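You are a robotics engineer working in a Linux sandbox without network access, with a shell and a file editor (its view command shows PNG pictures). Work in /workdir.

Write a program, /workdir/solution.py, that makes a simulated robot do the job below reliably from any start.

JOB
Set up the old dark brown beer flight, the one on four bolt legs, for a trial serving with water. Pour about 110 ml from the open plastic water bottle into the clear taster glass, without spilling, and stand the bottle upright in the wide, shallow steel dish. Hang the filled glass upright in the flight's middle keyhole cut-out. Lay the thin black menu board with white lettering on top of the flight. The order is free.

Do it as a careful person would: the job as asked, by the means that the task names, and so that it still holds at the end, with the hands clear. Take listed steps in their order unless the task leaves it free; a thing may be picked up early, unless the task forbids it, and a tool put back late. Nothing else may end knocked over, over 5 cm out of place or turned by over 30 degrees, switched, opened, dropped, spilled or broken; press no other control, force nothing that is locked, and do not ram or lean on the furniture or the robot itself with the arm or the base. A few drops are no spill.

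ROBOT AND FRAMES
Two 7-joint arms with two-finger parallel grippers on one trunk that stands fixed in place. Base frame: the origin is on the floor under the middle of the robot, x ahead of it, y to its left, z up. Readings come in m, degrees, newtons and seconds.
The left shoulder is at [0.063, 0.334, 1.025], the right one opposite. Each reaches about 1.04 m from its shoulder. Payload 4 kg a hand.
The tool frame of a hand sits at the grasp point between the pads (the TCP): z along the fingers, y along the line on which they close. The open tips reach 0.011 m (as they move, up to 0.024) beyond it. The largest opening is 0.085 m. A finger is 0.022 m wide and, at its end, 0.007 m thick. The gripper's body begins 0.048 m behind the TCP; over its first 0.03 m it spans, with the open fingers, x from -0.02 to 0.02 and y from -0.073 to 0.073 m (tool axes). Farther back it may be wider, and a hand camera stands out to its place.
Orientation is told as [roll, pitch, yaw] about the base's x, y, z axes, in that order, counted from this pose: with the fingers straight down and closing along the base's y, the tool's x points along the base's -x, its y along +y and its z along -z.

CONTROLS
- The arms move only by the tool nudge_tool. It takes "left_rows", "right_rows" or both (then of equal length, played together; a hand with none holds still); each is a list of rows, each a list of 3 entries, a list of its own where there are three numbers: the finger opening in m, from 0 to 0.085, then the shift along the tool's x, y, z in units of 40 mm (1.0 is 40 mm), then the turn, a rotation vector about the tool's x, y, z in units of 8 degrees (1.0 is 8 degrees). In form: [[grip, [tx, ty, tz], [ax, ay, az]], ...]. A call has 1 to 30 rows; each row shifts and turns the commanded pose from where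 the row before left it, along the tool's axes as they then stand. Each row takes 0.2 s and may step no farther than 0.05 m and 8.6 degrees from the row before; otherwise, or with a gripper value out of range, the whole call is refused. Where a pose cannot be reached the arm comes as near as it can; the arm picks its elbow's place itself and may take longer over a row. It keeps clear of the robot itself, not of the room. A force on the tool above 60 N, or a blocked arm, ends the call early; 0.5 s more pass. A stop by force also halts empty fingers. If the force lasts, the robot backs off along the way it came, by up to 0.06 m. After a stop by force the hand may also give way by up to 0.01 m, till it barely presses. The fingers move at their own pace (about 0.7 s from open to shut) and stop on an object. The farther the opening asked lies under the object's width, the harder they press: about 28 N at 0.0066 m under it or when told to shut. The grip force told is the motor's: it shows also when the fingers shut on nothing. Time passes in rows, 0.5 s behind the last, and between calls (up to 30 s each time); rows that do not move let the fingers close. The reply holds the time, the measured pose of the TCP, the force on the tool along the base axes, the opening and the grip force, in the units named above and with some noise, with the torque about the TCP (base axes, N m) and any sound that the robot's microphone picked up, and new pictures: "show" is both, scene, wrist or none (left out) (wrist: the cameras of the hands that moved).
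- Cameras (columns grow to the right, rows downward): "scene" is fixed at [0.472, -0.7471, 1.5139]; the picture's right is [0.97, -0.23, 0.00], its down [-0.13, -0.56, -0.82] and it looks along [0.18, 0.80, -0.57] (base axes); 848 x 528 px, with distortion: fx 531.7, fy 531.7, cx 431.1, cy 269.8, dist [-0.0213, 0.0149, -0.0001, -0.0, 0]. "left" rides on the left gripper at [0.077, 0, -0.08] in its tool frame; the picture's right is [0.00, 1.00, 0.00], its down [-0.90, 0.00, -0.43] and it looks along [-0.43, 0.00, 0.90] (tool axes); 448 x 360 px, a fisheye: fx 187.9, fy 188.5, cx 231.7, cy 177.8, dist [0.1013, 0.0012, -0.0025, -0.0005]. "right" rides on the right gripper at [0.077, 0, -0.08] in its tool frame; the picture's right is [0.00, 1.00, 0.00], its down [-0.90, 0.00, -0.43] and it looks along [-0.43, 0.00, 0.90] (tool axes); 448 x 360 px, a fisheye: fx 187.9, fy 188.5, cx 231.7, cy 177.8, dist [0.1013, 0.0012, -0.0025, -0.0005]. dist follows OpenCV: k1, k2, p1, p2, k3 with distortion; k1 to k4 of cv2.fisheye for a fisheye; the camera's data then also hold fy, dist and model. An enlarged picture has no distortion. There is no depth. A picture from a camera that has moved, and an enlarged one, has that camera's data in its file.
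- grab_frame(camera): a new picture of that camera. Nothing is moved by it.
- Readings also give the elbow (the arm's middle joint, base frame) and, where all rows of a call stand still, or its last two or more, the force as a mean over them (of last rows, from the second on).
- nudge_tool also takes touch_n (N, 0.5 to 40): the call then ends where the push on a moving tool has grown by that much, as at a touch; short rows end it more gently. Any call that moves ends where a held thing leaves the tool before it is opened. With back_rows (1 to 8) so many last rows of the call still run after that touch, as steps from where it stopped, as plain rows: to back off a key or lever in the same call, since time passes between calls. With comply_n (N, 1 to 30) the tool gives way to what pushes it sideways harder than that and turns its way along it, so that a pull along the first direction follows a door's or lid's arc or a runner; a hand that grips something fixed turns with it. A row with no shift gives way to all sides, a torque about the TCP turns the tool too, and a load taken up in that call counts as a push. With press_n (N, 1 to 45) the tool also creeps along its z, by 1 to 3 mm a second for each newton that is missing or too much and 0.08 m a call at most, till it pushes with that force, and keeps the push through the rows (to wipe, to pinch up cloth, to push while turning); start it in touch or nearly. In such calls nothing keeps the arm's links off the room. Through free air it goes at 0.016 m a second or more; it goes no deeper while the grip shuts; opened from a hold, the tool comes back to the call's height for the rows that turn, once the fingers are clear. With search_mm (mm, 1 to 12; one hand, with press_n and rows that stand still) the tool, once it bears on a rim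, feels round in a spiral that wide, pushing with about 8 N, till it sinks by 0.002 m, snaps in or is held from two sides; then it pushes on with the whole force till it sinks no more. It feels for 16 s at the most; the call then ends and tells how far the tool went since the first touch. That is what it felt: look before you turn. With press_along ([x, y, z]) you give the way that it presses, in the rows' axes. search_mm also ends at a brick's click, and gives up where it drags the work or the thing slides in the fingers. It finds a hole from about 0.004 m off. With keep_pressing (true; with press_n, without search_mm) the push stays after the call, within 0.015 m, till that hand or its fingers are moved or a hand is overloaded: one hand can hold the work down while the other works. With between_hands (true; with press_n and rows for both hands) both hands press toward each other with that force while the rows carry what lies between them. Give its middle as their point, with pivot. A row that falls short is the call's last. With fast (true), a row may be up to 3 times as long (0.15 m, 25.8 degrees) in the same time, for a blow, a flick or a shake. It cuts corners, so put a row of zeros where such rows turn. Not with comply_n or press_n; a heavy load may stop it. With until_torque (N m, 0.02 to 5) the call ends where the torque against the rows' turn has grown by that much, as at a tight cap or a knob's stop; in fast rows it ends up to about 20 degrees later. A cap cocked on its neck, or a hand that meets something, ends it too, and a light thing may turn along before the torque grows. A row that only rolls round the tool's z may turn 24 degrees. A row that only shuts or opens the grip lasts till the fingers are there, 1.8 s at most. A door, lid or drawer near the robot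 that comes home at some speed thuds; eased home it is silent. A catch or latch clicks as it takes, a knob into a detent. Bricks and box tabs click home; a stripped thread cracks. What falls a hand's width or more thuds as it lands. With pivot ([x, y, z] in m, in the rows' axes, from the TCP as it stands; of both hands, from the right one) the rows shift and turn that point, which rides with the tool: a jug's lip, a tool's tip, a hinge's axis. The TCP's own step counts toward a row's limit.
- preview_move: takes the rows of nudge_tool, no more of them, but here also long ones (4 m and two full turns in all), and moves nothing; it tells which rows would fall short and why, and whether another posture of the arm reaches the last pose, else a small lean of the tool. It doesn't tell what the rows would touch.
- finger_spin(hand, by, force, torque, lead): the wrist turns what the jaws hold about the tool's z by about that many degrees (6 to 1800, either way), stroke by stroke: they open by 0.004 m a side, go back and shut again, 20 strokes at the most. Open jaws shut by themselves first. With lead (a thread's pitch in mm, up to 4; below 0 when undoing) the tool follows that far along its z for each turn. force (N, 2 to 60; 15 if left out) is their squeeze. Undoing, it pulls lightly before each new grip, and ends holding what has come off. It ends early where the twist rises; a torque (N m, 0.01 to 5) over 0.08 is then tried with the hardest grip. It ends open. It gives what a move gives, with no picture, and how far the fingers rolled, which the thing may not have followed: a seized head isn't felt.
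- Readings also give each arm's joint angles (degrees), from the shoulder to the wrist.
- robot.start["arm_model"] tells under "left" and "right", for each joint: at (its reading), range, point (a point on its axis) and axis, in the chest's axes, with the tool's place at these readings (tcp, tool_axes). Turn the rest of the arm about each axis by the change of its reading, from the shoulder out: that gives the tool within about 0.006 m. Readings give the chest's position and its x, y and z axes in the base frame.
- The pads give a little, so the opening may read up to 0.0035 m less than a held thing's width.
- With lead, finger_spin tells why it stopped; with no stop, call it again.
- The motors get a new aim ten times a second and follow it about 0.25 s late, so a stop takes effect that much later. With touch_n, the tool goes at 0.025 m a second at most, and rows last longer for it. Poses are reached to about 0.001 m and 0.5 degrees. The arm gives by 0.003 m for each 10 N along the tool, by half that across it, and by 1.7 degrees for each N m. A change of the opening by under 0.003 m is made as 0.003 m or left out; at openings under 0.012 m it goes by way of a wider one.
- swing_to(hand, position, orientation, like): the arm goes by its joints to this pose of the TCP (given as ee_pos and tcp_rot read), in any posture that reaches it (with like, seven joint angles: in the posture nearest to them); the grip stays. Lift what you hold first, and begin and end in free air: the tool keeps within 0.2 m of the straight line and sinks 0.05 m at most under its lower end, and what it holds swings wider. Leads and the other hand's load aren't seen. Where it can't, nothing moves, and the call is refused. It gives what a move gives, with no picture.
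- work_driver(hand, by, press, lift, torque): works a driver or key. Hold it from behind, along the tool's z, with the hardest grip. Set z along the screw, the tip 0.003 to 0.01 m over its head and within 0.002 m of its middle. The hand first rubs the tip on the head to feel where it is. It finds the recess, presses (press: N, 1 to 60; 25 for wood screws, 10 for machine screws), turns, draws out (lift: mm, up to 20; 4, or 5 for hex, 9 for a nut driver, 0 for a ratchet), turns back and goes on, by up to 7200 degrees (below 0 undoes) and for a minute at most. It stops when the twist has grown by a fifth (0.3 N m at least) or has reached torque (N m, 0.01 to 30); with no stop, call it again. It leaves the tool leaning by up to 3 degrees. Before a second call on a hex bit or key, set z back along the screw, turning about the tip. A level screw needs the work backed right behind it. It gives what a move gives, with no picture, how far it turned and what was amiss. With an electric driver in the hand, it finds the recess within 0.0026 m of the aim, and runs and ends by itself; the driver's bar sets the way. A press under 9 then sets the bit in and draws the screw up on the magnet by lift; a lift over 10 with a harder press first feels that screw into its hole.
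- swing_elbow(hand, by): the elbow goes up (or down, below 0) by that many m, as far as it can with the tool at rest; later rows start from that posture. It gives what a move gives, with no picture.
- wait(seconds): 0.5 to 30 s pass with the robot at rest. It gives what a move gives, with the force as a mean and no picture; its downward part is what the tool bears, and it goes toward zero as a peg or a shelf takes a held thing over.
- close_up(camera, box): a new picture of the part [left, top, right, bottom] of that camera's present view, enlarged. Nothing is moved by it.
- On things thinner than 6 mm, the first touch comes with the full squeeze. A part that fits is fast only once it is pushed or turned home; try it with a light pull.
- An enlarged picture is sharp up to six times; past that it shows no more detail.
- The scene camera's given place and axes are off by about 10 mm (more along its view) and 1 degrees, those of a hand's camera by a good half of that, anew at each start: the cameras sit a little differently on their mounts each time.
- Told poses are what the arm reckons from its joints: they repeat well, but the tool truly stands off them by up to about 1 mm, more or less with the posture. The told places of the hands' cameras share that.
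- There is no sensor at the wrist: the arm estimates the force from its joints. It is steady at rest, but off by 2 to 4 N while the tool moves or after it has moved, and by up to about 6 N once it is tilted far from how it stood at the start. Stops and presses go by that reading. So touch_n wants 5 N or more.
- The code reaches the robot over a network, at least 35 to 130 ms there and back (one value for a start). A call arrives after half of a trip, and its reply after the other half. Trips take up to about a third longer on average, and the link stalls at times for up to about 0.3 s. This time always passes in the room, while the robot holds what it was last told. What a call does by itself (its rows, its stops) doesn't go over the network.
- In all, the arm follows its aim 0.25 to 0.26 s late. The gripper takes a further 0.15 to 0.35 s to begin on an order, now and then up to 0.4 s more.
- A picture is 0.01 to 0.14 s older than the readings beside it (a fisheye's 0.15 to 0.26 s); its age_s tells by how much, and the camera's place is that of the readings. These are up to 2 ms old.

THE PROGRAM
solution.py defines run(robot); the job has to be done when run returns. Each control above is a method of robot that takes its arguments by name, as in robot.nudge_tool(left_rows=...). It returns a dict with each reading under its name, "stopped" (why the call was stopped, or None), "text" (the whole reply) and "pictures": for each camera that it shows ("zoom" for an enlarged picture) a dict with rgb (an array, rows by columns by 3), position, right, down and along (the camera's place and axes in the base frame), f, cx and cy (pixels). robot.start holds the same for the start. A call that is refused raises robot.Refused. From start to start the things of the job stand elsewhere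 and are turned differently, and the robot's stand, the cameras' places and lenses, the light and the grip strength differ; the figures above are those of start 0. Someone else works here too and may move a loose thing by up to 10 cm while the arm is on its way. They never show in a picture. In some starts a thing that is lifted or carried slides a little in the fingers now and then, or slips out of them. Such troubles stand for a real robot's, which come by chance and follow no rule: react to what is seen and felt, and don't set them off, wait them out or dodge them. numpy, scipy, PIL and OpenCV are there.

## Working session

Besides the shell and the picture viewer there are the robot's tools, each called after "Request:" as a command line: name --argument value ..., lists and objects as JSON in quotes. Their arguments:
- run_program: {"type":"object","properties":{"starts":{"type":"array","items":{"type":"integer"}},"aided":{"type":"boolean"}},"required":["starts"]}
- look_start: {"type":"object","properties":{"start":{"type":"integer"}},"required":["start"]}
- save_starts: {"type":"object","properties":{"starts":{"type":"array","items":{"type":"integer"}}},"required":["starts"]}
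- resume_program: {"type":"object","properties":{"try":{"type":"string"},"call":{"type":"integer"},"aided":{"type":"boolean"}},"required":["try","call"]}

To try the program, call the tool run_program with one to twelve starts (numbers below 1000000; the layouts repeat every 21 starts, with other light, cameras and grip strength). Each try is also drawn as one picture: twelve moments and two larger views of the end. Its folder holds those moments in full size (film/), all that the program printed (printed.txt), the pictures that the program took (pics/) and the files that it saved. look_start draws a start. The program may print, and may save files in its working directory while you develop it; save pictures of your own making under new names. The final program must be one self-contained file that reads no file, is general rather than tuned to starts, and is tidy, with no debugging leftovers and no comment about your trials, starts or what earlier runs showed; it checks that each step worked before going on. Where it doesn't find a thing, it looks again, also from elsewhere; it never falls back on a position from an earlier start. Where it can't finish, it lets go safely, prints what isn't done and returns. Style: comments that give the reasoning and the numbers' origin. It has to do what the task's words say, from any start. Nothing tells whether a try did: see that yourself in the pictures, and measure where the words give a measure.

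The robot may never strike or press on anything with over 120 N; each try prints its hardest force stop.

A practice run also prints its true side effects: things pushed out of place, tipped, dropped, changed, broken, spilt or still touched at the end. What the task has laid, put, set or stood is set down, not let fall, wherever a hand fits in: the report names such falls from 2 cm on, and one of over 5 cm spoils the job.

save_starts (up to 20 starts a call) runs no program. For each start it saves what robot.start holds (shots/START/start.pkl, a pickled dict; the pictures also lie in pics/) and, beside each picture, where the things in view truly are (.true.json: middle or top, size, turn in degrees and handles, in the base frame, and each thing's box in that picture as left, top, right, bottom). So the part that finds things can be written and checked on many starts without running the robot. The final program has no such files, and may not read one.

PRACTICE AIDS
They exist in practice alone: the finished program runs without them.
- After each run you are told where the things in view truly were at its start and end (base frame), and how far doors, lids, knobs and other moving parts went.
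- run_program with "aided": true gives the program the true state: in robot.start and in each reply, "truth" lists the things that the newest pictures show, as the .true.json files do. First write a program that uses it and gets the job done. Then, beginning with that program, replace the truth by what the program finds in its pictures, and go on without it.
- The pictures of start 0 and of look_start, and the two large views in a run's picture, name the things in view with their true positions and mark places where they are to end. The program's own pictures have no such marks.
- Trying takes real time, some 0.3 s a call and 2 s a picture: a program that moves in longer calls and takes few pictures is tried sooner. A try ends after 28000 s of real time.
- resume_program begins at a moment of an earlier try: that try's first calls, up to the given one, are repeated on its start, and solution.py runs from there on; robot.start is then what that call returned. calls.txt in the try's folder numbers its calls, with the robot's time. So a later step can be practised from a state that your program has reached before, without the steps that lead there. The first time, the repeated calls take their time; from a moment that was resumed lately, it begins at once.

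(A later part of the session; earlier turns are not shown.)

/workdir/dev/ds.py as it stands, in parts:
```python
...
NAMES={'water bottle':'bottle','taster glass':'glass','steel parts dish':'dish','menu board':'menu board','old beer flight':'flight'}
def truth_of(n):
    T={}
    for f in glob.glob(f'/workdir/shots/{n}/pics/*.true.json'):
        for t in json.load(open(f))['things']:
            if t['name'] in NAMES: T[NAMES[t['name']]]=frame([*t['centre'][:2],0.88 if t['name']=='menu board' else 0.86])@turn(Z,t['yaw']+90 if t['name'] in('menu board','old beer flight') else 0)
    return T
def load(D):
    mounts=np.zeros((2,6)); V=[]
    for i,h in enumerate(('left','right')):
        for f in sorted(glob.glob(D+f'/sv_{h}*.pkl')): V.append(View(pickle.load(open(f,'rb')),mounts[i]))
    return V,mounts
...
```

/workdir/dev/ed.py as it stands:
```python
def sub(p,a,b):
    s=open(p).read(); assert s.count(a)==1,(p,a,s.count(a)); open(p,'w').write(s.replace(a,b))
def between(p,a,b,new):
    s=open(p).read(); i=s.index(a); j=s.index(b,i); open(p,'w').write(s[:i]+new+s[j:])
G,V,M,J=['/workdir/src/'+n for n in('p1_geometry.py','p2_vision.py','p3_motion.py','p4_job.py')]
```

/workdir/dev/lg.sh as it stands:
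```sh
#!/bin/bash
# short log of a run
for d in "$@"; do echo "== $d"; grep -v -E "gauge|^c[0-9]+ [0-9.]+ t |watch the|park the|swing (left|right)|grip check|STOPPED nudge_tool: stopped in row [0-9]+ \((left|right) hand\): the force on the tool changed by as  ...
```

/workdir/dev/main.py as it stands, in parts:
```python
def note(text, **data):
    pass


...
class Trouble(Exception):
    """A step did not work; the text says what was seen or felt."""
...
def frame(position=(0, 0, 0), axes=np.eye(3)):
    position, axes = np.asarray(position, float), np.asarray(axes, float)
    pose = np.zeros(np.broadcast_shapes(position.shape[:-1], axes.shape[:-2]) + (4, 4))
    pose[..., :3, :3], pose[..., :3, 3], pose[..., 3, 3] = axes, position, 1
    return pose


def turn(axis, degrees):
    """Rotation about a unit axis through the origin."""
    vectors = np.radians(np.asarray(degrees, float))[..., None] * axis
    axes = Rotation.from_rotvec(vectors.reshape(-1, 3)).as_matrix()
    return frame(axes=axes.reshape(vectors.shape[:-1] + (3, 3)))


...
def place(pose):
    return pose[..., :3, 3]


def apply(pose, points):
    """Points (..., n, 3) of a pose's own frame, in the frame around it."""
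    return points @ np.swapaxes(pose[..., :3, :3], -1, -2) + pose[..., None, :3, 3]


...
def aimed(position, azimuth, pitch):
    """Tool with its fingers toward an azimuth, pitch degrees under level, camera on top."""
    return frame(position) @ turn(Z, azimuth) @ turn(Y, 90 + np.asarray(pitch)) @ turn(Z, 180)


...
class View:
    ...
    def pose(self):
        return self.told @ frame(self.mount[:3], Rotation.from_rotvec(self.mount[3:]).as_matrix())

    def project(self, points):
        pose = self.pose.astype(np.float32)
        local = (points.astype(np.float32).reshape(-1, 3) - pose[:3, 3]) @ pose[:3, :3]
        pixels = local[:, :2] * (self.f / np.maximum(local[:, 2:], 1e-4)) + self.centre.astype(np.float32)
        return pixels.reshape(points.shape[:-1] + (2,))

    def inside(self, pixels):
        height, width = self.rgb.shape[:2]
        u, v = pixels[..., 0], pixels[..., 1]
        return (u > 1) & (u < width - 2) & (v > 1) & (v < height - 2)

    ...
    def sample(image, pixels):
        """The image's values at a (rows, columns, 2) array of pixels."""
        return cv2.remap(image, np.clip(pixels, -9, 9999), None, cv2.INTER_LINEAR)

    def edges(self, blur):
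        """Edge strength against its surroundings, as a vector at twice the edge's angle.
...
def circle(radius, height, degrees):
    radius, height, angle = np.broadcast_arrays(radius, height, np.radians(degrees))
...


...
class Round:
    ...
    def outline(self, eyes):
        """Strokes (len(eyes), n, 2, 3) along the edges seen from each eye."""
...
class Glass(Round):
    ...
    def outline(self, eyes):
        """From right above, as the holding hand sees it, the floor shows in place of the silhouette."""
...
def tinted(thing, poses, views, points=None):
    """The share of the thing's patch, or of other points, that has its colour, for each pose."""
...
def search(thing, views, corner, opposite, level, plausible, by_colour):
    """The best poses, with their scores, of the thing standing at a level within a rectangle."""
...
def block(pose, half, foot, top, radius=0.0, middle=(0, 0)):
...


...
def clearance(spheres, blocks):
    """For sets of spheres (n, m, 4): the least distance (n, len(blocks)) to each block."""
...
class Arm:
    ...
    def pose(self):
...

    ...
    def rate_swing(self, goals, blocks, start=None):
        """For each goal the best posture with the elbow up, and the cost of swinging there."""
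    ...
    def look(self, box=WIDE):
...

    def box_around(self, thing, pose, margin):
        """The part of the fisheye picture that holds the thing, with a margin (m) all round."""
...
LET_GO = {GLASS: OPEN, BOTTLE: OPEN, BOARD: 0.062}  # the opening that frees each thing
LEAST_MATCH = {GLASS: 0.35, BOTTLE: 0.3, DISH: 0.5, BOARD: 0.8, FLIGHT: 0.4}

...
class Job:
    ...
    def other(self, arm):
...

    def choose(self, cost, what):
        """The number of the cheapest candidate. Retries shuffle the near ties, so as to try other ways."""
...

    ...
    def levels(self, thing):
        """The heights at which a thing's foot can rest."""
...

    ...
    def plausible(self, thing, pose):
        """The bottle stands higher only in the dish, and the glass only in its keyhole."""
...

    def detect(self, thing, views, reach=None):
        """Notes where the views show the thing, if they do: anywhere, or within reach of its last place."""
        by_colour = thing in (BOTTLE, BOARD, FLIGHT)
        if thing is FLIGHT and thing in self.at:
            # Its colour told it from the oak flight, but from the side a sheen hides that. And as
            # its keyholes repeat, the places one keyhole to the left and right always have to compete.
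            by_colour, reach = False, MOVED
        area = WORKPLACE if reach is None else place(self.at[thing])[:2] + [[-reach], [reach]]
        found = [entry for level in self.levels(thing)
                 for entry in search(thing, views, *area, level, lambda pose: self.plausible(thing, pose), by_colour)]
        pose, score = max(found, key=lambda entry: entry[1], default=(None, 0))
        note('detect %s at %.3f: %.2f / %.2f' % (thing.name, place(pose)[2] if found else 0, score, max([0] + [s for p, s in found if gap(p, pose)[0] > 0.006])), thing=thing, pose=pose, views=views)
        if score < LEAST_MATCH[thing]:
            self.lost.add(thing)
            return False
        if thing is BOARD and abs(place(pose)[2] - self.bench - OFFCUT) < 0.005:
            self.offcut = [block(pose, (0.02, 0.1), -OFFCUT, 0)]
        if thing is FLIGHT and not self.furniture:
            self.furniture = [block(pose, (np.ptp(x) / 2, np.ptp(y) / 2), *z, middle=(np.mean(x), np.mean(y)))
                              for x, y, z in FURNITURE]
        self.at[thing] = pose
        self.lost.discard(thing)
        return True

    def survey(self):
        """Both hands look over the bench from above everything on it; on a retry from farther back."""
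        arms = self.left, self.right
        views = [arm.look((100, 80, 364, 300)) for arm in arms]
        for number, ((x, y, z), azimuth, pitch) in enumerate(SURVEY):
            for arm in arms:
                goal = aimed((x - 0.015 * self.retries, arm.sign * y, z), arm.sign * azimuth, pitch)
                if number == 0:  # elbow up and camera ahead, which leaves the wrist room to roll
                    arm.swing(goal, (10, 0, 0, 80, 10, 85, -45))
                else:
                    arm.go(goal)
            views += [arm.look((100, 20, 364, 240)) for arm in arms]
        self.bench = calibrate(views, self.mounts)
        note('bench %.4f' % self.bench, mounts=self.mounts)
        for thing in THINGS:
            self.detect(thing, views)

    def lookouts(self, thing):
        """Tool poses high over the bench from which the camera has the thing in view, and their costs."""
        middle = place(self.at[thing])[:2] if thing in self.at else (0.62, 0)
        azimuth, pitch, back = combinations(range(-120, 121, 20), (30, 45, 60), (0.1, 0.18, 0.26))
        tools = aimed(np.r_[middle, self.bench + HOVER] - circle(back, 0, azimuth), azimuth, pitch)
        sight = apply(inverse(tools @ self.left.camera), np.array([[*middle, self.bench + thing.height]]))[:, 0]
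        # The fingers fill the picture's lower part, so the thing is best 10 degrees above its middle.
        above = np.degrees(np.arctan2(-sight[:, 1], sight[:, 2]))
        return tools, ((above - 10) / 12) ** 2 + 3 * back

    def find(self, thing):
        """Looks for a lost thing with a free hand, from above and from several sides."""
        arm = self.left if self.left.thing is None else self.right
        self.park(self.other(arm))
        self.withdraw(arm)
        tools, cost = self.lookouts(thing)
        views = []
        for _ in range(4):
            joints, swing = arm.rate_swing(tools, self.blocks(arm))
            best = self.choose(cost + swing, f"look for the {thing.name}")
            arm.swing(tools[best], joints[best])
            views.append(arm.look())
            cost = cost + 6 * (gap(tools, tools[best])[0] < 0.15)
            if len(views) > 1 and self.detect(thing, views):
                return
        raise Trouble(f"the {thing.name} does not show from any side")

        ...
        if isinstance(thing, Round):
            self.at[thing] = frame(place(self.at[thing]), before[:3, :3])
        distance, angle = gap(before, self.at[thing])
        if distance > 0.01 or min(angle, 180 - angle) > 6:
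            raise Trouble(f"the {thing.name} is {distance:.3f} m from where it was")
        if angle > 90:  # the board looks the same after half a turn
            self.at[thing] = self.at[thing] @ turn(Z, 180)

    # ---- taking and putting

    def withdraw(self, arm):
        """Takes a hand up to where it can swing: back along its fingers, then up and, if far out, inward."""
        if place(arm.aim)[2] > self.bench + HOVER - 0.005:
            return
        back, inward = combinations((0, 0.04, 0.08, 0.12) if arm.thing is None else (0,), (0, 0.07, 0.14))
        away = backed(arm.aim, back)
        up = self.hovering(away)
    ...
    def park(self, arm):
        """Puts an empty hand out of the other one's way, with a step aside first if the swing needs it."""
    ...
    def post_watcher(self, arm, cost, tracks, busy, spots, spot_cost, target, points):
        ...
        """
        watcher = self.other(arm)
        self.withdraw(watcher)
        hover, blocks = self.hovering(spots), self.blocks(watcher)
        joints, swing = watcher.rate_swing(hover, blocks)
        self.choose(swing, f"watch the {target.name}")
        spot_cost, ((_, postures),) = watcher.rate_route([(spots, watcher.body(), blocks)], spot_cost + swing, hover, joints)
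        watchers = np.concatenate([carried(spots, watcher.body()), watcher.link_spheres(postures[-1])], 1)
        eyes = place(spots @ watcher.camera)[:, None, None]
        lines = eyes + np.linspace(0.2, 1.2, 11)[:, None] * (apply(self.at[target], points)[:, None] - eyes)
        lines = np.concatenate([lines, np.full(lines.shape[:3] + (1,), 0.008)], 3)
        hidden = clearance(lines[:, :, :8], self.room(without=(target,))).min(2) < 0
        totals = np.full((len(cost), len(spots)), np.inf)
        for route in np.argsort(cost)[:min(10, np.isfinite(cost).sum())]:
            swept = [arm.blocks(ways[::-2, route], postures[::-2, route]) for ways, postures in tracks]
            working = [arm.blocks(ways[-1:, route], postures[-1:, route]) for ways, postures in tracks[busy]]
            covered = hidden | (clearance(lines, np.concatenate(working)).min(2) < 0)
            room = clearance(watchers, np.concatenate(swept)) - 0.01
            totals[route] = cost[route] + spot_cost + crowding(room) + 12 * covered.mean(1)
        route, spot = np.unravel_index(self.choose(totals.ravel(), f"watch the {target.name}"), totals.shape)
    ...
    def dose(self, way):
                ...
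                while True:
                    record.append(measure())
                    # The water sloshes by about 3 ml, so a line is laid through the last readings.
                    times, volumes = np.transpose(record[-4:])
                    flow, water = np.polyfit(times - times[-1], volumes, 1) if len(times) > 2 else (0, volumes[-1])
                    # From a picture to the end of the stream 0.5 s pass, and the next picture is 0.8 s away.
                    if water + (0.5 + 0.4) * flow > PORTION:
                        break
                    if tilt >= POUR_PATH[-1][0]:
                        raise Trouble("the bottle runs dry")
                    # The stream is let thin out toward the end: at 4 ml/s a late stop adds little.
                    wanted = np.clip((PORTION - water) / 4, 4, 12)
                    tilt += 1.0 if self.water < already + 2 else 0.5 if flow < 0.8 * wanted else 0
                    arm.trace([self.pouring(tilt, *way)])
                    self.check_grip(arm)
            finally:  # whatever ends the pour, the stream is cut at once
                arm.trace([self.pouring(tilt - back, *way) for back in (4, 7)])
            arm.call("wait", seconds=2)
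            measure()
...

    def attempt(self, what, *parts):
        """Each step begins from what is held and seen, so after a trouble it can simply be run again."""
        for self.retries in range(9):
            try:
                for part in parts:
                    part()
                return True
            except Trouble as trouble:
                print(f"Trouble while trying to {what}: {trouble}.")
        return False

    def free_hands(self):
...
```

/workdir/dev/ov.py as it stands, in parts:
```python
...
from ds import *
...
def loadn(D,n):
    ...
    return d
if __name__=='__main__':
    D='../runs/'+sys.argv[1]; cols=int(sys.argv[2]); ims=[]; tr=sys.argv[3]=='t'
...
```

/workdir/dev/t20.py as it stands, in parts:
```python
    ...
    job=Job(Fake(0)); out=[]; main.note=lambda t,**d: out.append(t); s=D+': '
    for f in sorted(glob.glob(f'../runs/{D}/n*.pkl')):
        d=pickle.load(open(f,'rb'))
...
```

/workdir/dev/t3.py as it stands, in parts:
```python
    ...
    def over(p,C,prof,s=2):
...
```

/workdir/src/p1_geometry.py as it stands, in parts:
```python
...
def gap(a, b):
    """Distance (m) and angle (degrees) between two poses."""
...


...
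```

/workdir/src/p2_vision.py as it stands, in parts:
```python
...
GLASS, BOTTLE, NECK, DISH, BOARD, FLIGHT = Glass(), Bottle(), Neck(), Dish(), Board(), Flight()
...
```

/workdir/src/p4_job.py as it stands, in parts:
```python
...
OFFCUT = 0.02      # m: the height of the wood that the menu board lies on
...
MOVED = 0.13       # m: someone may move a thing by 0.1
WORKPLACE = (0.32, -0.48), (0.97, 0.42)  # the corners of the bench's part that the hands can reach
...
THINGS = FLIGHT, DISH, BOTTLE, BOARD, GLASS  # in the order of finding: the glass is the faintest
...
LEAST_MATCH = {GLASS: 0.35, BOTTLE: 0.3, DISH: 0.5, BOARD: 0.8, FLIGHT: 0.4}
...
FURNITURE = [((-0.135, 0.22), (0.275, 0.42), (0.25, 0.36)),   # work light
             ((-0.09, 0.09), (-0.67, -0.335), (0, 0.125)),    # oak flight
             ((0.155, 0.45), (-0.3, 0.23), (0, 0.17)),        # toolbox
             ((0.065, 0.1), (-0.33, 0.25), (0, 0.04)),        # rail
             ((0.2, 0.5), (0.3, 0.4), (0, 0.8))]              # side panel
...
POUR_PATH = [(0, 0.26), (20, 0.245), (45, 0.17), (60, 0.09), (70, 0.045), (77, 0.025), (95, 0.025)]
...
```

```bash
cd /workdir; for r in 1 11 13 15; do dev/lg.sh 019_start$r | grep -E "==|HOOK|detect|Trouble|look for" | sed -E 's/^c[0-9]+ [0-9.]+ //; s/Trouble while trying to [^:]*/T/' | tail -n +7 | head -$([ $r = 1 ] && echo 3 || echo 44) | cut -c1-110; done
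```

```text
HOOK believe menu board at [0.69 0.202 0.88 ], really [0.601 0.23 0.88 ]
T: there is no clear way to take the menu board.
T: there is no clear way to take the menu board.
HOOK believe menu board at [0.518 0.31 0.881], really [0.551 0.23 0.881]
[6] detect menu board at 0.881: 1.54 / 1.31 err [ 0.3 52.4 0.7] tilt 0
T: the menu board is 0.043 m from where it was.
[7] detect menu board at 0.881: 2.46 / 1.72 err [1.3 0.1 0.7] tilt 0
T: the menu board is 0.052 m from where it was.
[8] detect menu board at 0.881: 2.35 / 1.87 err [1.2 0. 0.7] tilt 0
[9] detect menu board at 0.881: 2.36 / 1.83 err [ 1.1 -0. 0.7] tilt 0
[10] detect flight at 0.861: 0.58 / 0.42 err [-0.1 1.6 0.7] tilt 0
[11] detect menu board at 0.970: 1.34 / 1.05 err [1. 0.5 0.7] tilt 0
HOOK believe bottle at [ 0.735 -0.111 0.861], really [ 0.722 -0.059 0.861]
[12] detect bottle at 0.861: 0.39 / 0.00 err [-10. -61.4 1.2] tilt 0
T: the bottle is 0.025 m from where it was.
[13] detect bottle at 0.861: 0.30 / 0.25 err [-12.4 -64. 1.2] tilt 0
[14] detect bottle at 0.861: 0.32 / 0.18 err [-36. -53.4 1.2] tilt 0
T: the bottle is 0.026 m from where it was.
[15] detect bottle at 0.861: 0.31 / 0.25 err [-39.6 -52.8 1.2] tilt 0
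[16] detect bottle at 0.861: 0.27 / 0.23 err [-55. -49.4 1.2] tilt 0
[17] detect bottle at 0.861: 0.74 / 0.00 err [1.4 0.2 1.2] tilt 0
T: the bottle is 0.067 m from where it was.
[18] detect bottle at 0.861: 0.82 / 0.32 err [1.4 1.6 1.2] tilt 0
[19] detect bottle at 0.861: 0.81 / 0.39 err [1.4 1.2 1.2] tilt 0
[20] detect bottle at 0.861: 0.77 / 0.00 err [0.6 1.4 1.2] tilt 0
HOOK believe glass at [0.486 0.029 0.861], really [0.529 0.066 0.861]
[21] detect glass at 0.861: 0.36 / 0.29 err [-33.9 -16.4 0.2] tilt 0
T: the glass is 0.021 m from where it was.
[22] detect glass at 0.861: 0.79 / 0.39 err [-0.3 4. 0.2] tilt 0
T: the glass is 0.039 m from where it was.
[23] detect glass at 0.861: 0.81 / 0.00 err [1.3 3.4 0.2] tilt 0
[25] detect glass at 0.861: 0.76 / 0.00 err [1.7 3.4 0.2] tilt 0
[27] detect glass at 0.861: 0.79 / 0.00 err [1.7 3.4 0.2] tilt 0
[29] detect glass at 0.861: 0.75 / 0.00 err [1.7 3.4 0.2] tilt 0
HOOK believe dish at [ 0.534 -0.2 0.861], really [ 0.507 -0.134 0.861]
[60] detect dish at 0.861: 0.23 / 0.19 err [ 4.5 -52. 0.7] tilt 0
[61] detect dish at 0.861: 1.35 / 0.62 err [0.1 1.4 0.7] tilt 0
T: the dish is 0.073 m from where it was.
[62] detect dish at 0.861: 1.00 / 0.56 err [-0.3 0.4 0.7] tilt 0
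[65] detect bottle at 0.876: 0.93 / 0.26 err [1.1 0.4 2.2] tilt 0
HOOK believe glass at [0.535 0.119 0.861], really [0.532 0.067 0.861]
[66] detect glass at 0.861: 0.29 / 0.23 err [17.9 87.1 0.2] tilt 0
[67] detect glass at 0.861: 0.52 / 0.37 err [-0.1 0.9 0.2] tilt 0
T: the glass is 0.054 m from where it was.
[68] detect glass at 0.861: 1.04 / 0.00 err [-2.1 0.9 0.2] tilt 0
[69] detect glass at 0.861: 0.81 / 0.22 err [-0.5 0.3 0.2] tilt 0
HOOK believe flight at [0.732 0.108 0.861], really [0.783 0.152 0.861]
HOOK believe menu board at [0.517 0.318 0.879], really [0.55 0.23 0.879]
[6] detect menu board at 0.879: 1.59 / 1.44 err [-0.6 51.8 -1.1] tilt 0
T: the menu board is 0.049 m from where it was.
[7] detect menu board at 0.879: 1.89 / 1.71 err [-0.6 26.2 -1.1] tilt 0
T: the menu board is 0.026 m from where it was.
[8] detect menu board at 0.879: 2.46 / 1.68 err [-0.6 -0.4 -1.1] tilt 0
T: the menu board is 0.027 m from where it was.
[9] detect menu board at 0.879: 2.50 / 1.99 err [-0.6 -0. -1.1] tilt 0
[10] detect menu board at 0.879: 2.40 / 1.88 err [-0.7 -0.2 -1.1] tilt 0
[11] detect flight at 0.859: 0.69 / 0.46 err [-1. -1. -1.1] tilt 0
[12] detect menu board at 0.968: 1.35 / 1.07 err [-0.3 0.9 -1.1] tilt 0
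HOOK believe bottle at [ 0.735 -0.078 0.859], really [ 0.77 -0.118 0.859]
[13] detect bottle at 0.859: 0.97 / 0.21 err [ 1.5 -0.8 -0.6] tilt 0
T: the bottle is 0.053 m from where it was.
[14] detect bottle at 0.859: 0.88 / 0.00 err [ 0.7 -2.2 -0.6] tilt 0
[15] detect bottle at 0.859: 0.85 / 0.00 err [ 0.7 -2.2 -0.6] tilt 0
[16] detect bottle at 0.859: 0.76 / 0.00 err [-0.1 -0.8 -0.6] tilt 0
HOOK believe glass at [0.483 0.097 0.859], really [0.49 0.013 0.859]
[17] detect glass at 0.859: 0.24 / 0.22 err [ 8. 58. -1.6] tilt 0
[18] detect glass at 0.859: 0.58 / 0.47 err [ 0.4 0. -1.6] tilt 0
T: the glass is 0.084 m from where it was.
[19] detect glass at 0.859: 0.92 / 0.28 err [-1. 0. -1.6] tilt 0
[21] detect glass at 0.859: 0.89 / 0.27 err [-1. 0. -1.6] tilt 0
[23] detect glass at 0.859: 0.93 / 0.32 err [-1. 0. -1.6] tilt 0
[25] detect glass at 0.859: 0.91 / 0.28 err [-1. 0. -1.6] tilt 0
HOOK believe dish at [ 0.622 -0.11 0.859], really [ 0.533 -0.155 0.859]
[56] detect dish at 0.859: 0.25 / 0.25 err [58.6 60.4 -1.1] tilt 0
[57] detect dish at 0.859: 0.93 / 0.68 err [-3. -0.2 -1.1] tilt 0
T: the dish is 0.101 m from where it was.
[58] detect dish at 0.859: 1.07 / 0.52 err [-1. 0. -1.1] tilt 0
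[61] detect bottle at 0.874: 1.05 / 0.00 err [-0.7 -1.3 0.4] tilt 0
HOOK believe glass at [0.432 0.014 0.859], really [0.489 0.013 0.859]
[62] detect glass at 0.859: 0.22 / 0.19 err [-32.5 2.1 -1.6] tilt 0
[63] detect glass at 0.859: 0.68 / 0.50 err [ 3.9 2.7 -1.6] tilt 0
T: the glass is 0.061 m from where it was.
[64] detect glass at 0.859: 0.92 / 0.00 err [ 0.1 0.1 -1.6] tilt 0
[65] detect glass at 0.859: 0.77 / 0.23 err [ 0.1 0.1 -1.6] tilt 0
HOOK believe flight at [0.738 0.235 0.859], really [0.782 0.149 0.859]
[66] detect flight at 0.859: 0.64 / 0.40 err [ 0.6 -0.6 -1.1] tilt 0
T: the flight is 0.097 m from where it was.
[67] detect flight at 0.859: 0.60 / 0.42 err [ 0.4 -1.6 -1.1] tilt 0
[70] detect glass at 0.908: 0.57 / 0.00 err [ 1. 1.2 -2.6] tilt 0
HOOK believe menu board at [0.598 0.244 0.88 ], really [0.551 0.28 0.88 ]
[6] detect menu board at 0.880: 2.06 / 1.31 err [1.3 0.8 0. ] tilt 0
T: the menu board is 0.059 m from where it was.
[7] detect menu board at 0.880: 2.46 / 1.94 err [-0.1 -0.3 0. ] tilt 0
[8] detect menu board at 0.880: 2.35 / 1.78 err [-0.2 -0.2 0. ] tilt 0
[9] detect flight at 0.860: 0.77 / 0.50 err [-1.6 -1.7 0. ] tilt 0
[10] detect menu board at 0.969: 1.32 / 1.07 err [-0.3 -0.8 0. ] tilt 0
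HOOK believe bottle at [ 0.616 -0.126 0.86 ], really [ 0.684 -0.07 0.86 ]
[11] detect bottle at 0.860: 0.28 / 0.26 err [-35.5 -92. 0.5] tilt 0
[12] detect bottle at 0.860: 0.60 / 0.31 err [ 3.1 -1.6 0.5] tilt 0
T: the bottle is 0.088 m from where it was.
[13] detect bottle at 0.860: 0.92 / 0.00 err [ 1.3 -2. 0.5] tilt 0
[14] detect bottle at 0.860: 0.89 / 0.00 err [ 2.3 -1. 0.5] tilt 0
[15] detect bottle at 0.860: 0.81 / 0.00 err [ 0.5 -1. 0.5] tilt 0
HOOK believe glass at [0.599 0.179 0.86 ], really [0.635 0.091 0.86 ]
[16] detect glass at 0.860: 0.23 / 0.14 err [-17.2 56.7 -0.5] tilt 0
[17] detect glass at 0.860: 0.33 / 0.33 err [-151.8 89.1 -0.5] tilt 0
T: the glass is no longer where it was.
look for the glass: 54 of 117, cost 0.5
look for the glass: 55 of 117, cost 1.1
[18] detect glass at 0.860: 0.41 / 0.41 err [-263. 69.6 -0.5] tilt 0
[19] detect glass at 0.860: 0.33 / 0.22 err [-245. 50.6 -0.5] tilt 0
[20] detect glass at 0.860: 0.42 / 0.39 err [-232. 68. -0.5] tilt 0
T: the glass is 0.031 m from where it was.
[21] detect bottle at 0.860: 1.02 / 0.21 err [ 1.2 -1.2 0.5] tilt 0
[22] detect bottle at 0.860: 0.93 / 0.00 err [ 0.4 -1.6 0.5] tilt 0
[23] detect bottle at 0.860: 0.82 / 0.54 err [ 1. -0.2 0.5] tilt 0
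[24] detect glass at 0.860: 0.48 / 0.36 err [-231.8 65.6 -0.5] tilt 0
[26] detect glass at 0.860: 0.50 / 0.36 err [-230.4 68.2 -0.5] tilt 0
[28] detect glass at 0.860: 0.49 / 0.36 err [-230.4 67.8 -0.5] tilt 0
[30] detect glass at 0.860: 0.36 / 0.33 err [-229.8 82.4 -0.5] tilt 0
T: the glass is 0.015 m from where it was.
[31] detect glass at 0.860: 0.52 / 0.38 err [-229.2 75.2 -0.5] tilt 0
[33] detect glass at 0.860: 0.50 / 0.40 err [-229.2 74.8 -0.5] tilt 0
[35] detect glass at 0.860: 0.49 / 0.38 err [-229.2 74.8 -0.5] tilt 0
[37] detect glass at 0.860: 0.50 / 0.36 err [-229.2 75.2 -0.5] tilt 0
T: the bottle runs dry.
[70] detect glass at 0.860: 0.41 / 0.19 err [-227.2 54.2 -0.5] tilt 0
T: the glass is 0.021 m from where it was.
[71] detect bottle at 0.860: 0.95 / 0.25 err [ 1.4 -1.3 0.5] tilt 0
[72] detect bottle at 0.860: 0.91 / 0.00 err [ 0.6 -0.9 0.5] tilt 0
[73] detect bottle at 0.860: 0.80 / 0.00 err [ 0.4 -0.1 0.5] tilt 0
[74] detect glass at 0.860: 0.44 / 0.42 err [-226.8 42.2 -0.5] tilt 0
T: the glass is 0.012 m from where it was.
```

```bash
cd /workdir/dev; python3 ov.py 019_start15 4 16 17 18 19 20 24 31
```

```text
(no output)
```

View /workdir/pics/a.png

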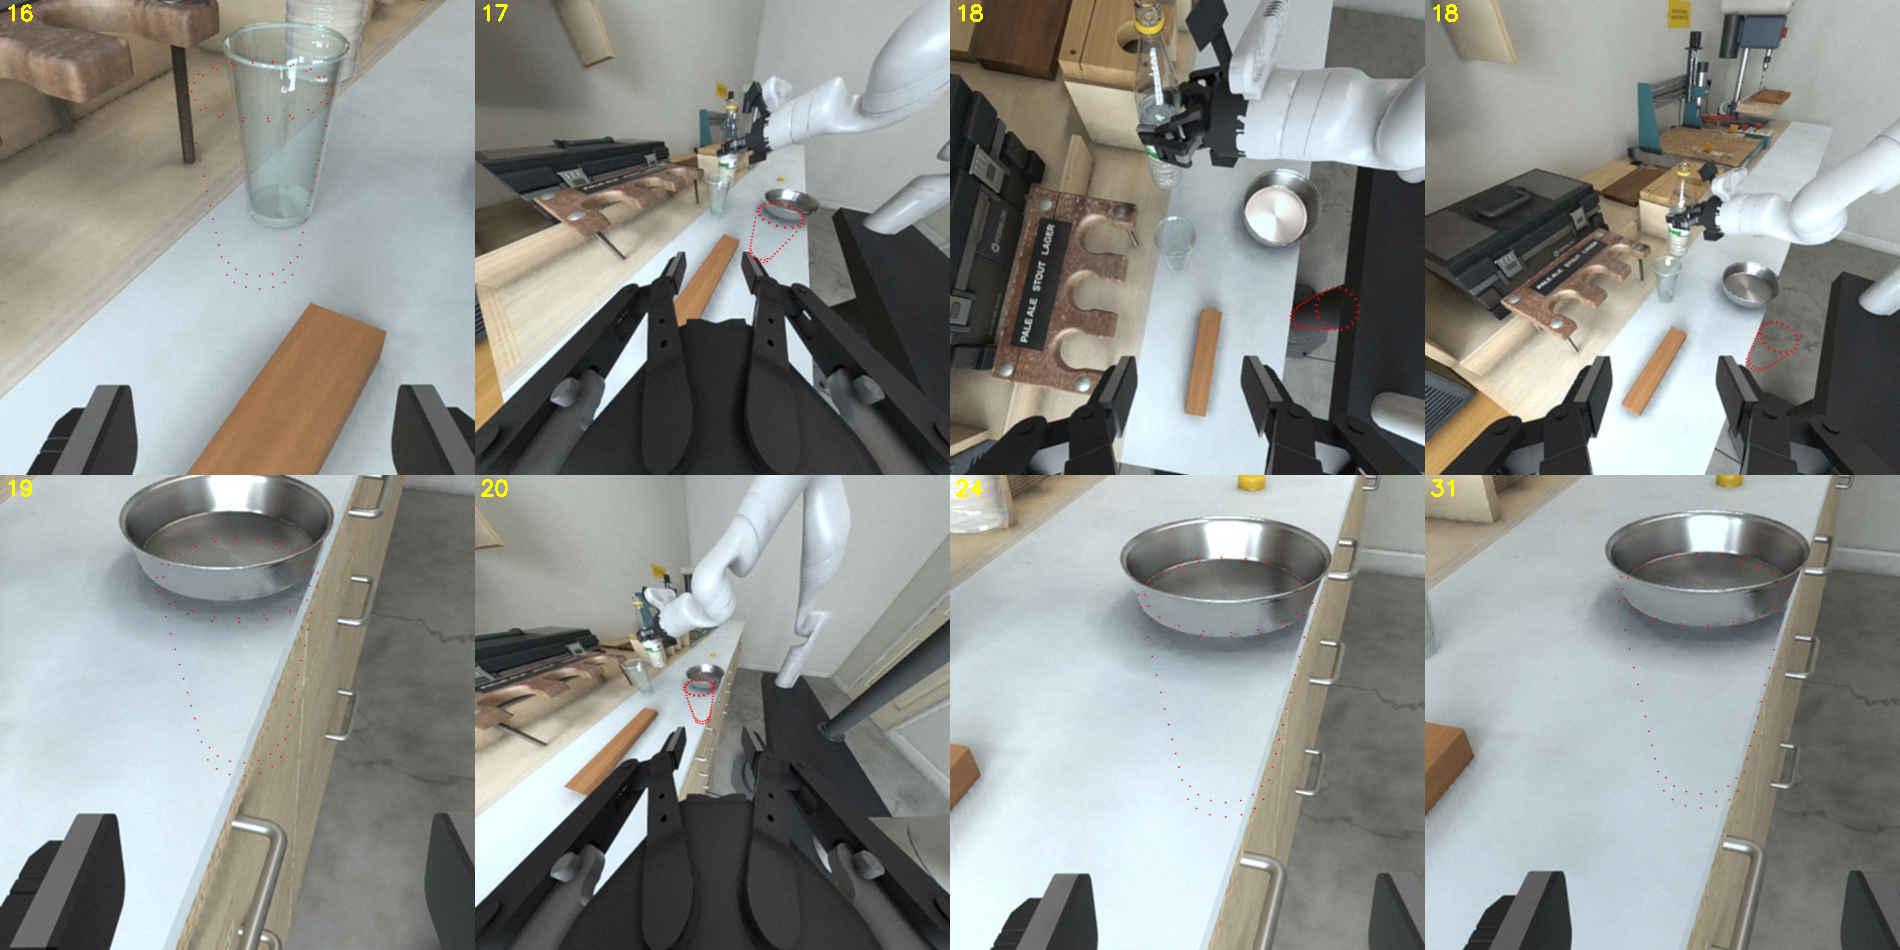

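```bash
cd /workdir/dev; cat > t21.py <<'E'
# collects per-stroke edge values of true and false fits in all recorded single views
from ov import *
def strokes_of(thing,pose,view):
    eye=place(inverse(pose)@view.pose)[None]; o=thing.outline(eye)[0]
    e=view.project(apply(pose,o.reshape(-1,3))).reshape(-1,2,2); mid=e.mean(1); way=e[:,1]-e[:,0]
    f=view.sample(view.edges(0),mid[None])[0]; du,dv=way.T
    return (f[:,0]*(du*du-dv*dv)+f[:,1]*2*du*dv)/(du*du+dv*dv+1e-9), view.inside(mid), mid
if __name__=='__main__':
  out=[]
  for D in sys.argv[2:]:
    for f in sorted(glob.glob(f'{D}/n*.pkl')):
        d=pickle.load(open(f,'rb'))
        if not d['text'].startswith('detect') or not d['views'] or len(d['views'])>1: continue
        d=loadn(D,int(f[-7:-4])); v=d['V'][0]; th=d['th']; b=d['bench']
        T={NAMES[t['name']]:np.array(t['centre']) for t in d['truth'] or [] if t['name'] in NAMES}
        name=D.split('/')[-1]+':'+f[-7:-4]
        if th in(GLASS,BOTTLE,DISH) and d['pose'] is not None and th.name in T and np.linalg.norm((place(d['pose'])-T[th.name])[:2])<.007:
            out.append((th.name,True,name,v.f,d['pose'],*strokes_of(th,d['pose'],v)))
        for t2 in (GLASS,BOTTLE,DISH):
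            c=place(v.pose)+v.pose[:3,2]*np.clip((b+.05-place(v.pose)[2])/min(v.pose[2,2],-.1),.1,.5)
            F=search(t2,[v],c[:2]-.14,c[:2]+.14,b,lambda p:(t2.name not in T or np.linalg.norm((place(p)-T[t2.name])[:2])>.02) and v.inside(v.project(apply(p,np.array([[0,0,0],[0,0,t2.height]])))).all() and np.linalg.norm((place(p)-place(v.pose))[:2])>.08,t2 is BOTTLE)
            for p,s in F:
                if (t2.name not in T or np.linalg.norm((place(p)-T[t2.name])[:2])>.02) and s>.15: out.append((t2.name,False,name,v.f,p,*strokes_of(t2,p,v)))
  pickle.dump(out,open(sys.argv[1],'wb'))
E
(timeout 560 python3 t21.py /tmp/s1.pkl ../runs/019_* ../runs/016_* & timeout 560 python3 t21.py /tmp/s2.pkl ../runs/018_* ../runs/017_start{7,9,17}; wait); ls -la /tmp/s?.pkl
```

```text
-rw-r--r-- 1 agent agent 2009954 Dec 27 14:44 /tmp/s1.pkl
-rw-r--r-- 1 agent agent 2147691 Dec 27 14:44 /tmp/s2.pkl
```

```bash
cd /workdir/dev; cat > t22.py <<'E'
import pickle,numpy as np
S=pickle.load(open('/tmp/s1.pkl','rb'))+pickle.load(open('/tmp/s2.pkl','rb'))
def sect(a,seen,mid,k,w,cap):
    a=np.minimum(a,cap)[seen]; m=mid[seen]; c=m-m.mean(0); c=c/c.std(0)
    o=np.argsort(np.arctan2(c[:,0],c[:,1])); parts=sorted(p.mean() for p in np.array_split(a[o],k))
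    return np.mean(parts[:w])
def parts(th,a,seen,cap,w):
    a=np.minimum(a,cap)
    if th=='glass': i=np.arange(40)%20; P=[np.r_[np.where(i<5)[0]],np.where((i>=5)&(i<10))[0],np.where((i>=10)&(i<15))[0],np.where(i>=15)[0],np.arange(40,54),np.arange(54,64),np.arange(64,74)]
    elif th=='bottle': P=[np.arange(20),np.arange(20,34),np.arange(34,48),np.arange(48,60),np.arange(60,72)]
    else: i=np.arange(40)%20; P=[np.where(i//5==k)[0] for k in range(4)]
    return np.mean(sorted(a[p][seen[p]].mean() for p in P if seen[p].sum()>2)[:w])
V={'mean':lambda t,a,s,m:a[s].mean(),'cap1':lambda t,a,s,m:np.minimum(a,1)[s].mean(),'cap.5':lambda t,a,s,m:np.minimum(a,.5)[s].mean(),
   'median':lambda t,a,s,m:np.median(a[s]),'q35':lambda t,a,s,m:np.quantile(a[s],.35),
   's6/3':lambda t,a,s,m:sect(a,s,m,6,3,9),'s4/2':lambda t,a,s,m:sect(a,s,m,4,2,9),'s8/4':lambda t,a,s,m:sect(a,s,m,8,4,9),'s6/2':lambda t,a,s,m:sect(a,s,m,6,2,9),
   'p2':lambda t,a,s,m:parts(t,a,s,9,2),'p3':lambda t,a,s,m:parts(t,a,s,9,3),'p4':lambda t,a,s,m:parts(t,a,s,9,4)}
for th in('glass','bottle','dish'):
    P=[x for x in S if x[0]==th and x[1] and np.ptp(x[7][:,0])>45]; N=[x for x in S if x[0]==th and not x[1] and np.ptp(x[7][:,0])>45]
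    print(th,len(P),len(N))
    for k,f in V.items():
        p=np.array([f(th,*x[5:]) for x in P]); n=np.array([f(th,*x[5:]) for x in N])
        print('  %-7s true low'%k,np.sort(p)[:5].round(2),'med %.2f'%np.median(p),'false high',np.sort(n)[::-1][:5].round(2),P[p.argmin()][2],N[n.argmax()][2])
E
python3 t22.py
```

```text
glass 95 1665
  mean    true low [0.45 0.5  0.51 0.57 0.57] med 0.78 false high [0.71 0.66 0.66 0.66 0.65] 016_start2:067 016_start3:012
  cap1    true low [0.35 0.4  0.44 0.45 0.46] med 0.65 false high [0.53 0.52 0.52 0.52 0.52] 016_start2:067 017_start7:060
  cap.5   true low [0.2  0.21 0.27 0.28 0.29] med 0.40 false high [0.34 0.34 0.34 0.34 0.34] 016_start2:067 019_start13:061
  median  true low [0.22 0.27 0.34 0.35 0.4 ] med 0.74 false high [0.6  0.54 0.54 0.54 0.54] 016_start2:067 017_start7:060
  q35     true low [0.11 0.12 0.15 0.2  0.21] med 0.53 false high [0.38 0.35 0.35 0.33 0.33] 016_start2:067 017_start7:060
  s6/3    true low [0.17 0.17 0.25 0.25 0.29] med 0.64 false high [0.49 0.49 0.48 0.46 0.45] 016_start2:067 019_start13:061
  s4/2    true low [0.17 0.23 0.24 0.32 0.33] med 0.66 false high [0.6  0.52 0.52 0.51 0.5 ] 018_start8:065 016_start3:012
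  s8/4    true low [0.14 0.17 0.24 0.24 0.26] med 0.60 false high [0.43 0.42 0.41 0.41 0.41] 016_start2:067 018_start12:057
  s6/2    true low [0.1  0.13 0.15 0.17 0.23] med 0.58 false high [0.44 0.44 0.43 0.41 0.4 ] 016_start2:067 019_start13:061
  p2      true low [0.01 0.05 0.12 0.13 0.16] med 0.51 false high [0.48 0.42 0.38 0.38 0.35] 016_start2:067 018_start14:052
  p3      true low [0.14 0.16 0.2  0.23 0.23] med 0.58 false high [0.49 0.47 0.47 0.44 0.41] 016_start2:067 018_start14:052
  p4      true low [0.2  0.24 0.29 0.31 0.33] med 0.63 false high [0.52 0.51 0.5  0.47 0.46] 018_start8:065 018_start14:052
bottle 64 241
  mean    true low [0.48 0.51 0.57 0.63 0.64] med 0.81 false high [0.51 0.51 0.51 0.51 0.48] 016_start3:057 017_start9:055
  cap1    true low [0.39 0.44 0.45 0.48 0.49] med 0.64 false high [0.43 0.42 0.42 0.42 0.42] 016_start3:057 017_start7:054
  cap.5   true low [0.24 0.25 0.27 0.28 0.28] med 0.38 false high [0.27 0.27 0.26 0.26 0.26] 016_start3:057 017_start17:054
  median  true low [0.43 0.44 0.48 0.49 0.52] med 0.78 false high [0.47 0.47 0.43 0.43 0.43] 017_start17:054 017_start9:055
  q35     true low [0.21 0.26 0.27 0.27 0.31] med 0.55 false high [0.24 0.23 0.23 0.23 0.23] 017_start17:054 017_start7:054
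  s6/3    true low [0.11 0.21 0.23 0.24 0.24] med 0.59 false high [0.36 0.35 0.34 0.34 0.33] 017_start17:054 017_start7:054
  s4/2    true low [0.16 0.2  0.22 0.25 0.28] med 0.61 false high [0.37 0.37 0.33 0.32 0.32] 016_start3:057 019_start11:019
  s8/4    true low [0.16 0.18 0.2  0.25 0.27] med 0.59 false high [0.33 0.3  0.3  0.3  0.27] 016_start3:057 017_start7:054
  s6/2    true low [0.08 0.09 0.13 0.15 0.18] med 0.53 false high [0.34 0.32 0.3  0.3  0.29] 017_start17:054 017_start7:054
  p2      true low [0.1  0.11 0.2  0.24 0.24] med 0.58 false high [0.3  0.28 0.28 0.28 0.28] 017_start17:054 017_start7:054
  p3      true low [0.19 0.21 0.3  0.33 0.33] med 0.66 false high [0.34 0.32 0.32 0.32 0.32] 017_start17:054 017_start7:054
  p4      true low [0.37 0.4  0.47 0.49 0.49] med 0.75 false high [0.39 0.39 0.37 0.37 0.36] 016_start3:057 017_start9:055
dish 16 1796
  mean    true low [0.71 0.78 0.92 0.92 0.93] med 1.00 false high [0.87 0.81 0.77 0.76 0.75] 018_start5:057 019_start15:022
  cap1    true low [0.53 0.54 0.6  0.63 0.64] med 0.65 false high [0.63 0.61 0.61 0.61 0.61] 016_start3:054 017_start7:009
  cap.5   true low [0.22 0.23 0.28 0.31 0.32] med 0.35 false high [0.45 0.44 0.43 0.42 0.42] 016_start3:054 017_start7:009
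  median  true low [0.77 0.87 0.95 0.98 1.03] med 1.11 false high [0.73 0.71 0.7  0.67 0.67] 016_start1:059 017_start7:017
  q35     true low [0.39 0.54 0.55 0.62 0.67] med 0.72 false high [0.58 0.53 0.5  0.48 0.48] 018_start5:057 017_start7:009
  s6/3    true low [0.29 0.37 0.37 0.49 0.5 ] med 0.62 false high [0.5  0.49 0.48 0.47 0.45] 016_start3:054 017_start7:009
  s4/2    true low [0.36 0.51 0.52 0.54 0.57] med 0.76 false high [0.73 0.61 0.61 0.57 0.57] 016_start3:054 019_start11:069
  s8/4    true low [0.21 0.27 0.4  0.41 0.46] med 0.56 false high [0.49 0.46 0.44 0.44 0.44] 016_start3:054 017_start7:009
  s6/2    true low [-0.16 -0.12  0.14  0.24  0.24] med 0.38 false high [0.45 0.44 0.44 0.44 0.44] 016_start3:054 017_start7:009
  p2      true low [0.36 0.43 0.49 0.51 0.54] med 0.66 false high [0.8  0.76 0.76 0.75 0.74] 016_start3:054 019_start15:014
  p3      true low [0.6  0.61 0.75 0.76 0.8 ] med 0.83 false high [0.87 0.85 0.83 0.8  0.78] 018_start5:057 019_start15:022
  p4      true low [0.71 0.78 0.92 0.92 0.93] med 1.00 false high [0.87 0.85 0.83 0.8  0.78] 018_start5:057 019_start15:022
```

```bash
cd /workdir/dev; python3 - <<'E'
from ed import *
between(J,"    def detect(self, thing","    def survey(self):",'''    def best_fit(self, thing, views, reach=None):
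        """The thing's likeliest pose and its score: anywhere, or within reach of its last place."""
        by_colour = thing in (BOTTLE, BOARD, FLIGHT)
        if thing is FLIGHT and reach:
            # Its colour tells it from the oak flight, but from the side a sheen hides that. And as
            # its keyholes repeat, the places one keyhole to the left and right always have to compete.
            by_colour, reach = False, MOVED
        area = WORKPLACE if reach is None else place(self.at[thing])[:2] + [[-reach], [reach]]
        found = [entry for level in self.levels(thing)
                 for entry in search(thing, views, *area, level, lambda pose: self.plausible(thing, pose), by_colour)]
        middle = frame((*np.mean(area, 0), self.bench))
        pose, score = max(found, key=lambda entry: entry[1], default=(middle, 0))
        note('detect %s at %.3f: %.2f / %.2f' % (thing.name, place(pose)[2], score, max([0] + [s for p, s in found if gap(p, pose)[0] > 0.006])), thing=thing, pose=pose, views=views)
        return pose, score

    def record(self, thing, pose):
        """Notes a sure sighting."""
        self.at[thing] = pose
        self.lost.discard(thing)
        if thing is BOARD and abs(place(pose)[2] - self.bench - OFFCUT) < 0.005:
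            self.offcut = [block(pose, (0.02, 0.1), -OFFCUT, 0)]
        if thing is FLIGHT and not self.furniture:
            self.furniture = [block(pose, (np.ptp(x) / 2, np.ptp(y) / 2), *z, middle=(np.mean(x), np.mean(y)))
                              for x, y, z in FURNITURE]

''')
sub(J,'''        for thing in THINGS:
            self.detect(thing, views)
''','''        self.lost = set(THINGS)
        for thing in THINGS:
            self.at[thing], score = self.best_fit(thing, views)
            if score > LEAST_MATCH[thing]:
                self.record(thing, self.at[thing])
''')
sub(J,"middle = place(self.at[thing])[:2] if thing in self.at else (0.62, 0)","middle = place(self.at[thing])[:2]")
between(J,"    def find(self, thing):","    # ---- taking and putting",'''    def sight_lines(self, tools, thing, points):
        """Thin spheres from each tool's camera to the thing's points: eight before each, three from it on."""
        eyes = place(tools @ self.left.camera)[:, None, None]
        lines = eyes + np.linspace(0.2, 1.2, 11)[:, None] * (apply(self.at[thing], points)[:, None] - eyes)
        return np.concatenate([lines, np.full(lines.shape[:3] + (1,), 0.008)], 3)

    def find(self, thing):
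        """Looks for a lost thing around its last place, with a free hand.

        In one view chance edges can pass for a clear thing, so it takes three from different sides.
        """
        arm = self.left if self.left.thing is None else self.right
        self.park(self.other(arm))
        self.withdraw(arm)
        tools, cost = self.lookouts(thing)
        blocks = self.blocks(arm)
        lines = self.sight_lines(tools, thing, circle(0.07, thing.height / 2, np.arange(0, 360, 45)))
        cost += 6 * (clearance(lines[:, :, :8], self.blocks(arm, without=(thing,))).min(2) < 0).mean(1)
        near, wide = [], []
        for _ in range(5):
            joints, swing = arm.rate_swing(tools, blocks)
            best = self.choose(cost + swing, f"look for the {thing.name}")
            arm.swing(tools[best], joints[best])
            near.append(arm.look(arm.box_around(thing, self.at[thing], MOVED)))
            wide.append(arm.look())
            cost += 6 * (gap(tools @ arm.camera, tools[best] @ arm.camera)[0] < 0.17)
            if len(near) >= 3:
                pose, score = self.best_fit(thing, near, MOVED)
                if score > LEAST_MATCH[thing]:
                    self.record(thing, pose)
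                    return
        self.at[thing] = self.best_fit(thing, wide)[0]  # only a guess, around which the next search begins
        raise Trouble(f"the {thing.name} does not show from any side")

    def look_again(self, thing, arm):
        """Takes a close look at a thing. If it is no longer where it was, the step starts over."""
        before = self.at[thing]
        pose, score = self.best_fit(thing, [arm.look(arm.box_around(thing, before, 0.025))], 0.025)
        if isinstance(thing, Round):
            pose = frame(place(pose), before[:3, :3])
        elif gap(before, pose)[1] > 90:  # the board looks the same after half a turn
            pose = pose @ turn(Z, 180)
        distance, angle = gap(before, pose)
        if score < LEAST_MATCH[thing] or distance > 0.01 or angle > 6:
            self.lost.add(thing)
            raise Trouble(f"the {thing.name} is no longer where it was")
        self.record(thing, pose)

''')
between(J,"        eyes = place(spots @ watcher.camera)","        hidden = clearance","        lines = self.sight_lines(spots, target, points)\n")
sub(J,"LEAST_MATCH = {GLASS: 0.35, BOTTLE: 0.3, DISH: 0.5, BOARD: 0.8, FLIGHT: 0.4}","LEAST_MATCH = {GLASS: 0.4, BOTTLE: 0.4, DISH: 0.5, BOARD: 0.8, FLIGHT: 0.35}")
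between(J,"        for thing in THINGS:\n            if thing in self.lost:","    def attempt",'''        if self.retries in (4, 8) and self.bench is not None:  # start afresh, with a new look and a new grip
            self.free_hands()
            for arm in (self.left, self.right):
                self.park(arm)
            self.survey()
        for thing in THINGS:
            if thing in self.lost:
                self.find(thing)

''')
sub(J,"for self.retries in range(9):","for self.retries in range(12):")
sub(J,"goal = aimed((x - 0.015 * self.retries, arm.sign * y, z)","goal = aimed((x - 0.015 * (self.retries % 5), arm.sign * y, z)")
sub(J,'''                    if tilt >= POUR_PATH[-1][0]:
                        raise Trouble("the bottle runs dry")
''','''                    # At 89 degrees the bottle holds about 150 ml; if none has come by then, more tilt won't do.
                    if tilt >= (89 if self.water < 2 else POUR_PATH[-1][0]):
                        raise Trouble("no more water arrives in the glass")
''')
E
python3 -c "import ds"
cat > t23.py <<'E'
# colour margins at the true pose in all recorded surveys
from ov import *
for D in sorted(glob.glob('../runs/01[6-9]_*')):
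    d=loadn(D,1); V=d['V']; T=truth_of(int(D.split('start')[1])); s=D[8:]
    for th in(FLIGHT,BOTTLE,BOARD):
        if th.name in T: s+='  %s %.2f'%(th.name,tinted(th,T[th.name][None],V)[0])
    print(s)
E
python3 t23.py
```

```text
016_start1  flight 0.90  bottle 0.56  menu board 0.91
016_start2  flight 0.84  bottle 0.72  menu board 0.96
016_start3  flight 0.94  bottle 0.66  menu board 0.96
017_start17  flight 0.95  bottle 0.75  menu board 0.95
017_start4  flight 0.92  bottle 0.69  menu board 0.94
017_start7  flight 0.94  bottle 0.86  menu board 0.94
017_start9  flight 0.98  bottle 0.69  menu board 1.00
018_start10  flight 0.94  bottle 0.69  menu board 0.90
018_start12  flight 0.94  bottle 0.72  menu board 0.94
018_start14  flight 0.93  bottle 0.65  menu board 0.90
018_start5  flight 0.90  bottle 0.65  menu board 0.96
018_start6  flight 0.93  bottle 0.74  menu board 0.94
018_start8  flight 0.94  bottle 0.58  menu board 0.94
019_start1  flight 0.91  bottle 0.57  menu board 0.91
019_start11  flight 1.00  bottle 0.72  menu board 1.00
019_start13  flight 0.90  bottle 0.73  menu board 0.95
019_start15  flight 0.88  bottle 0.73  menu board 0.94
```

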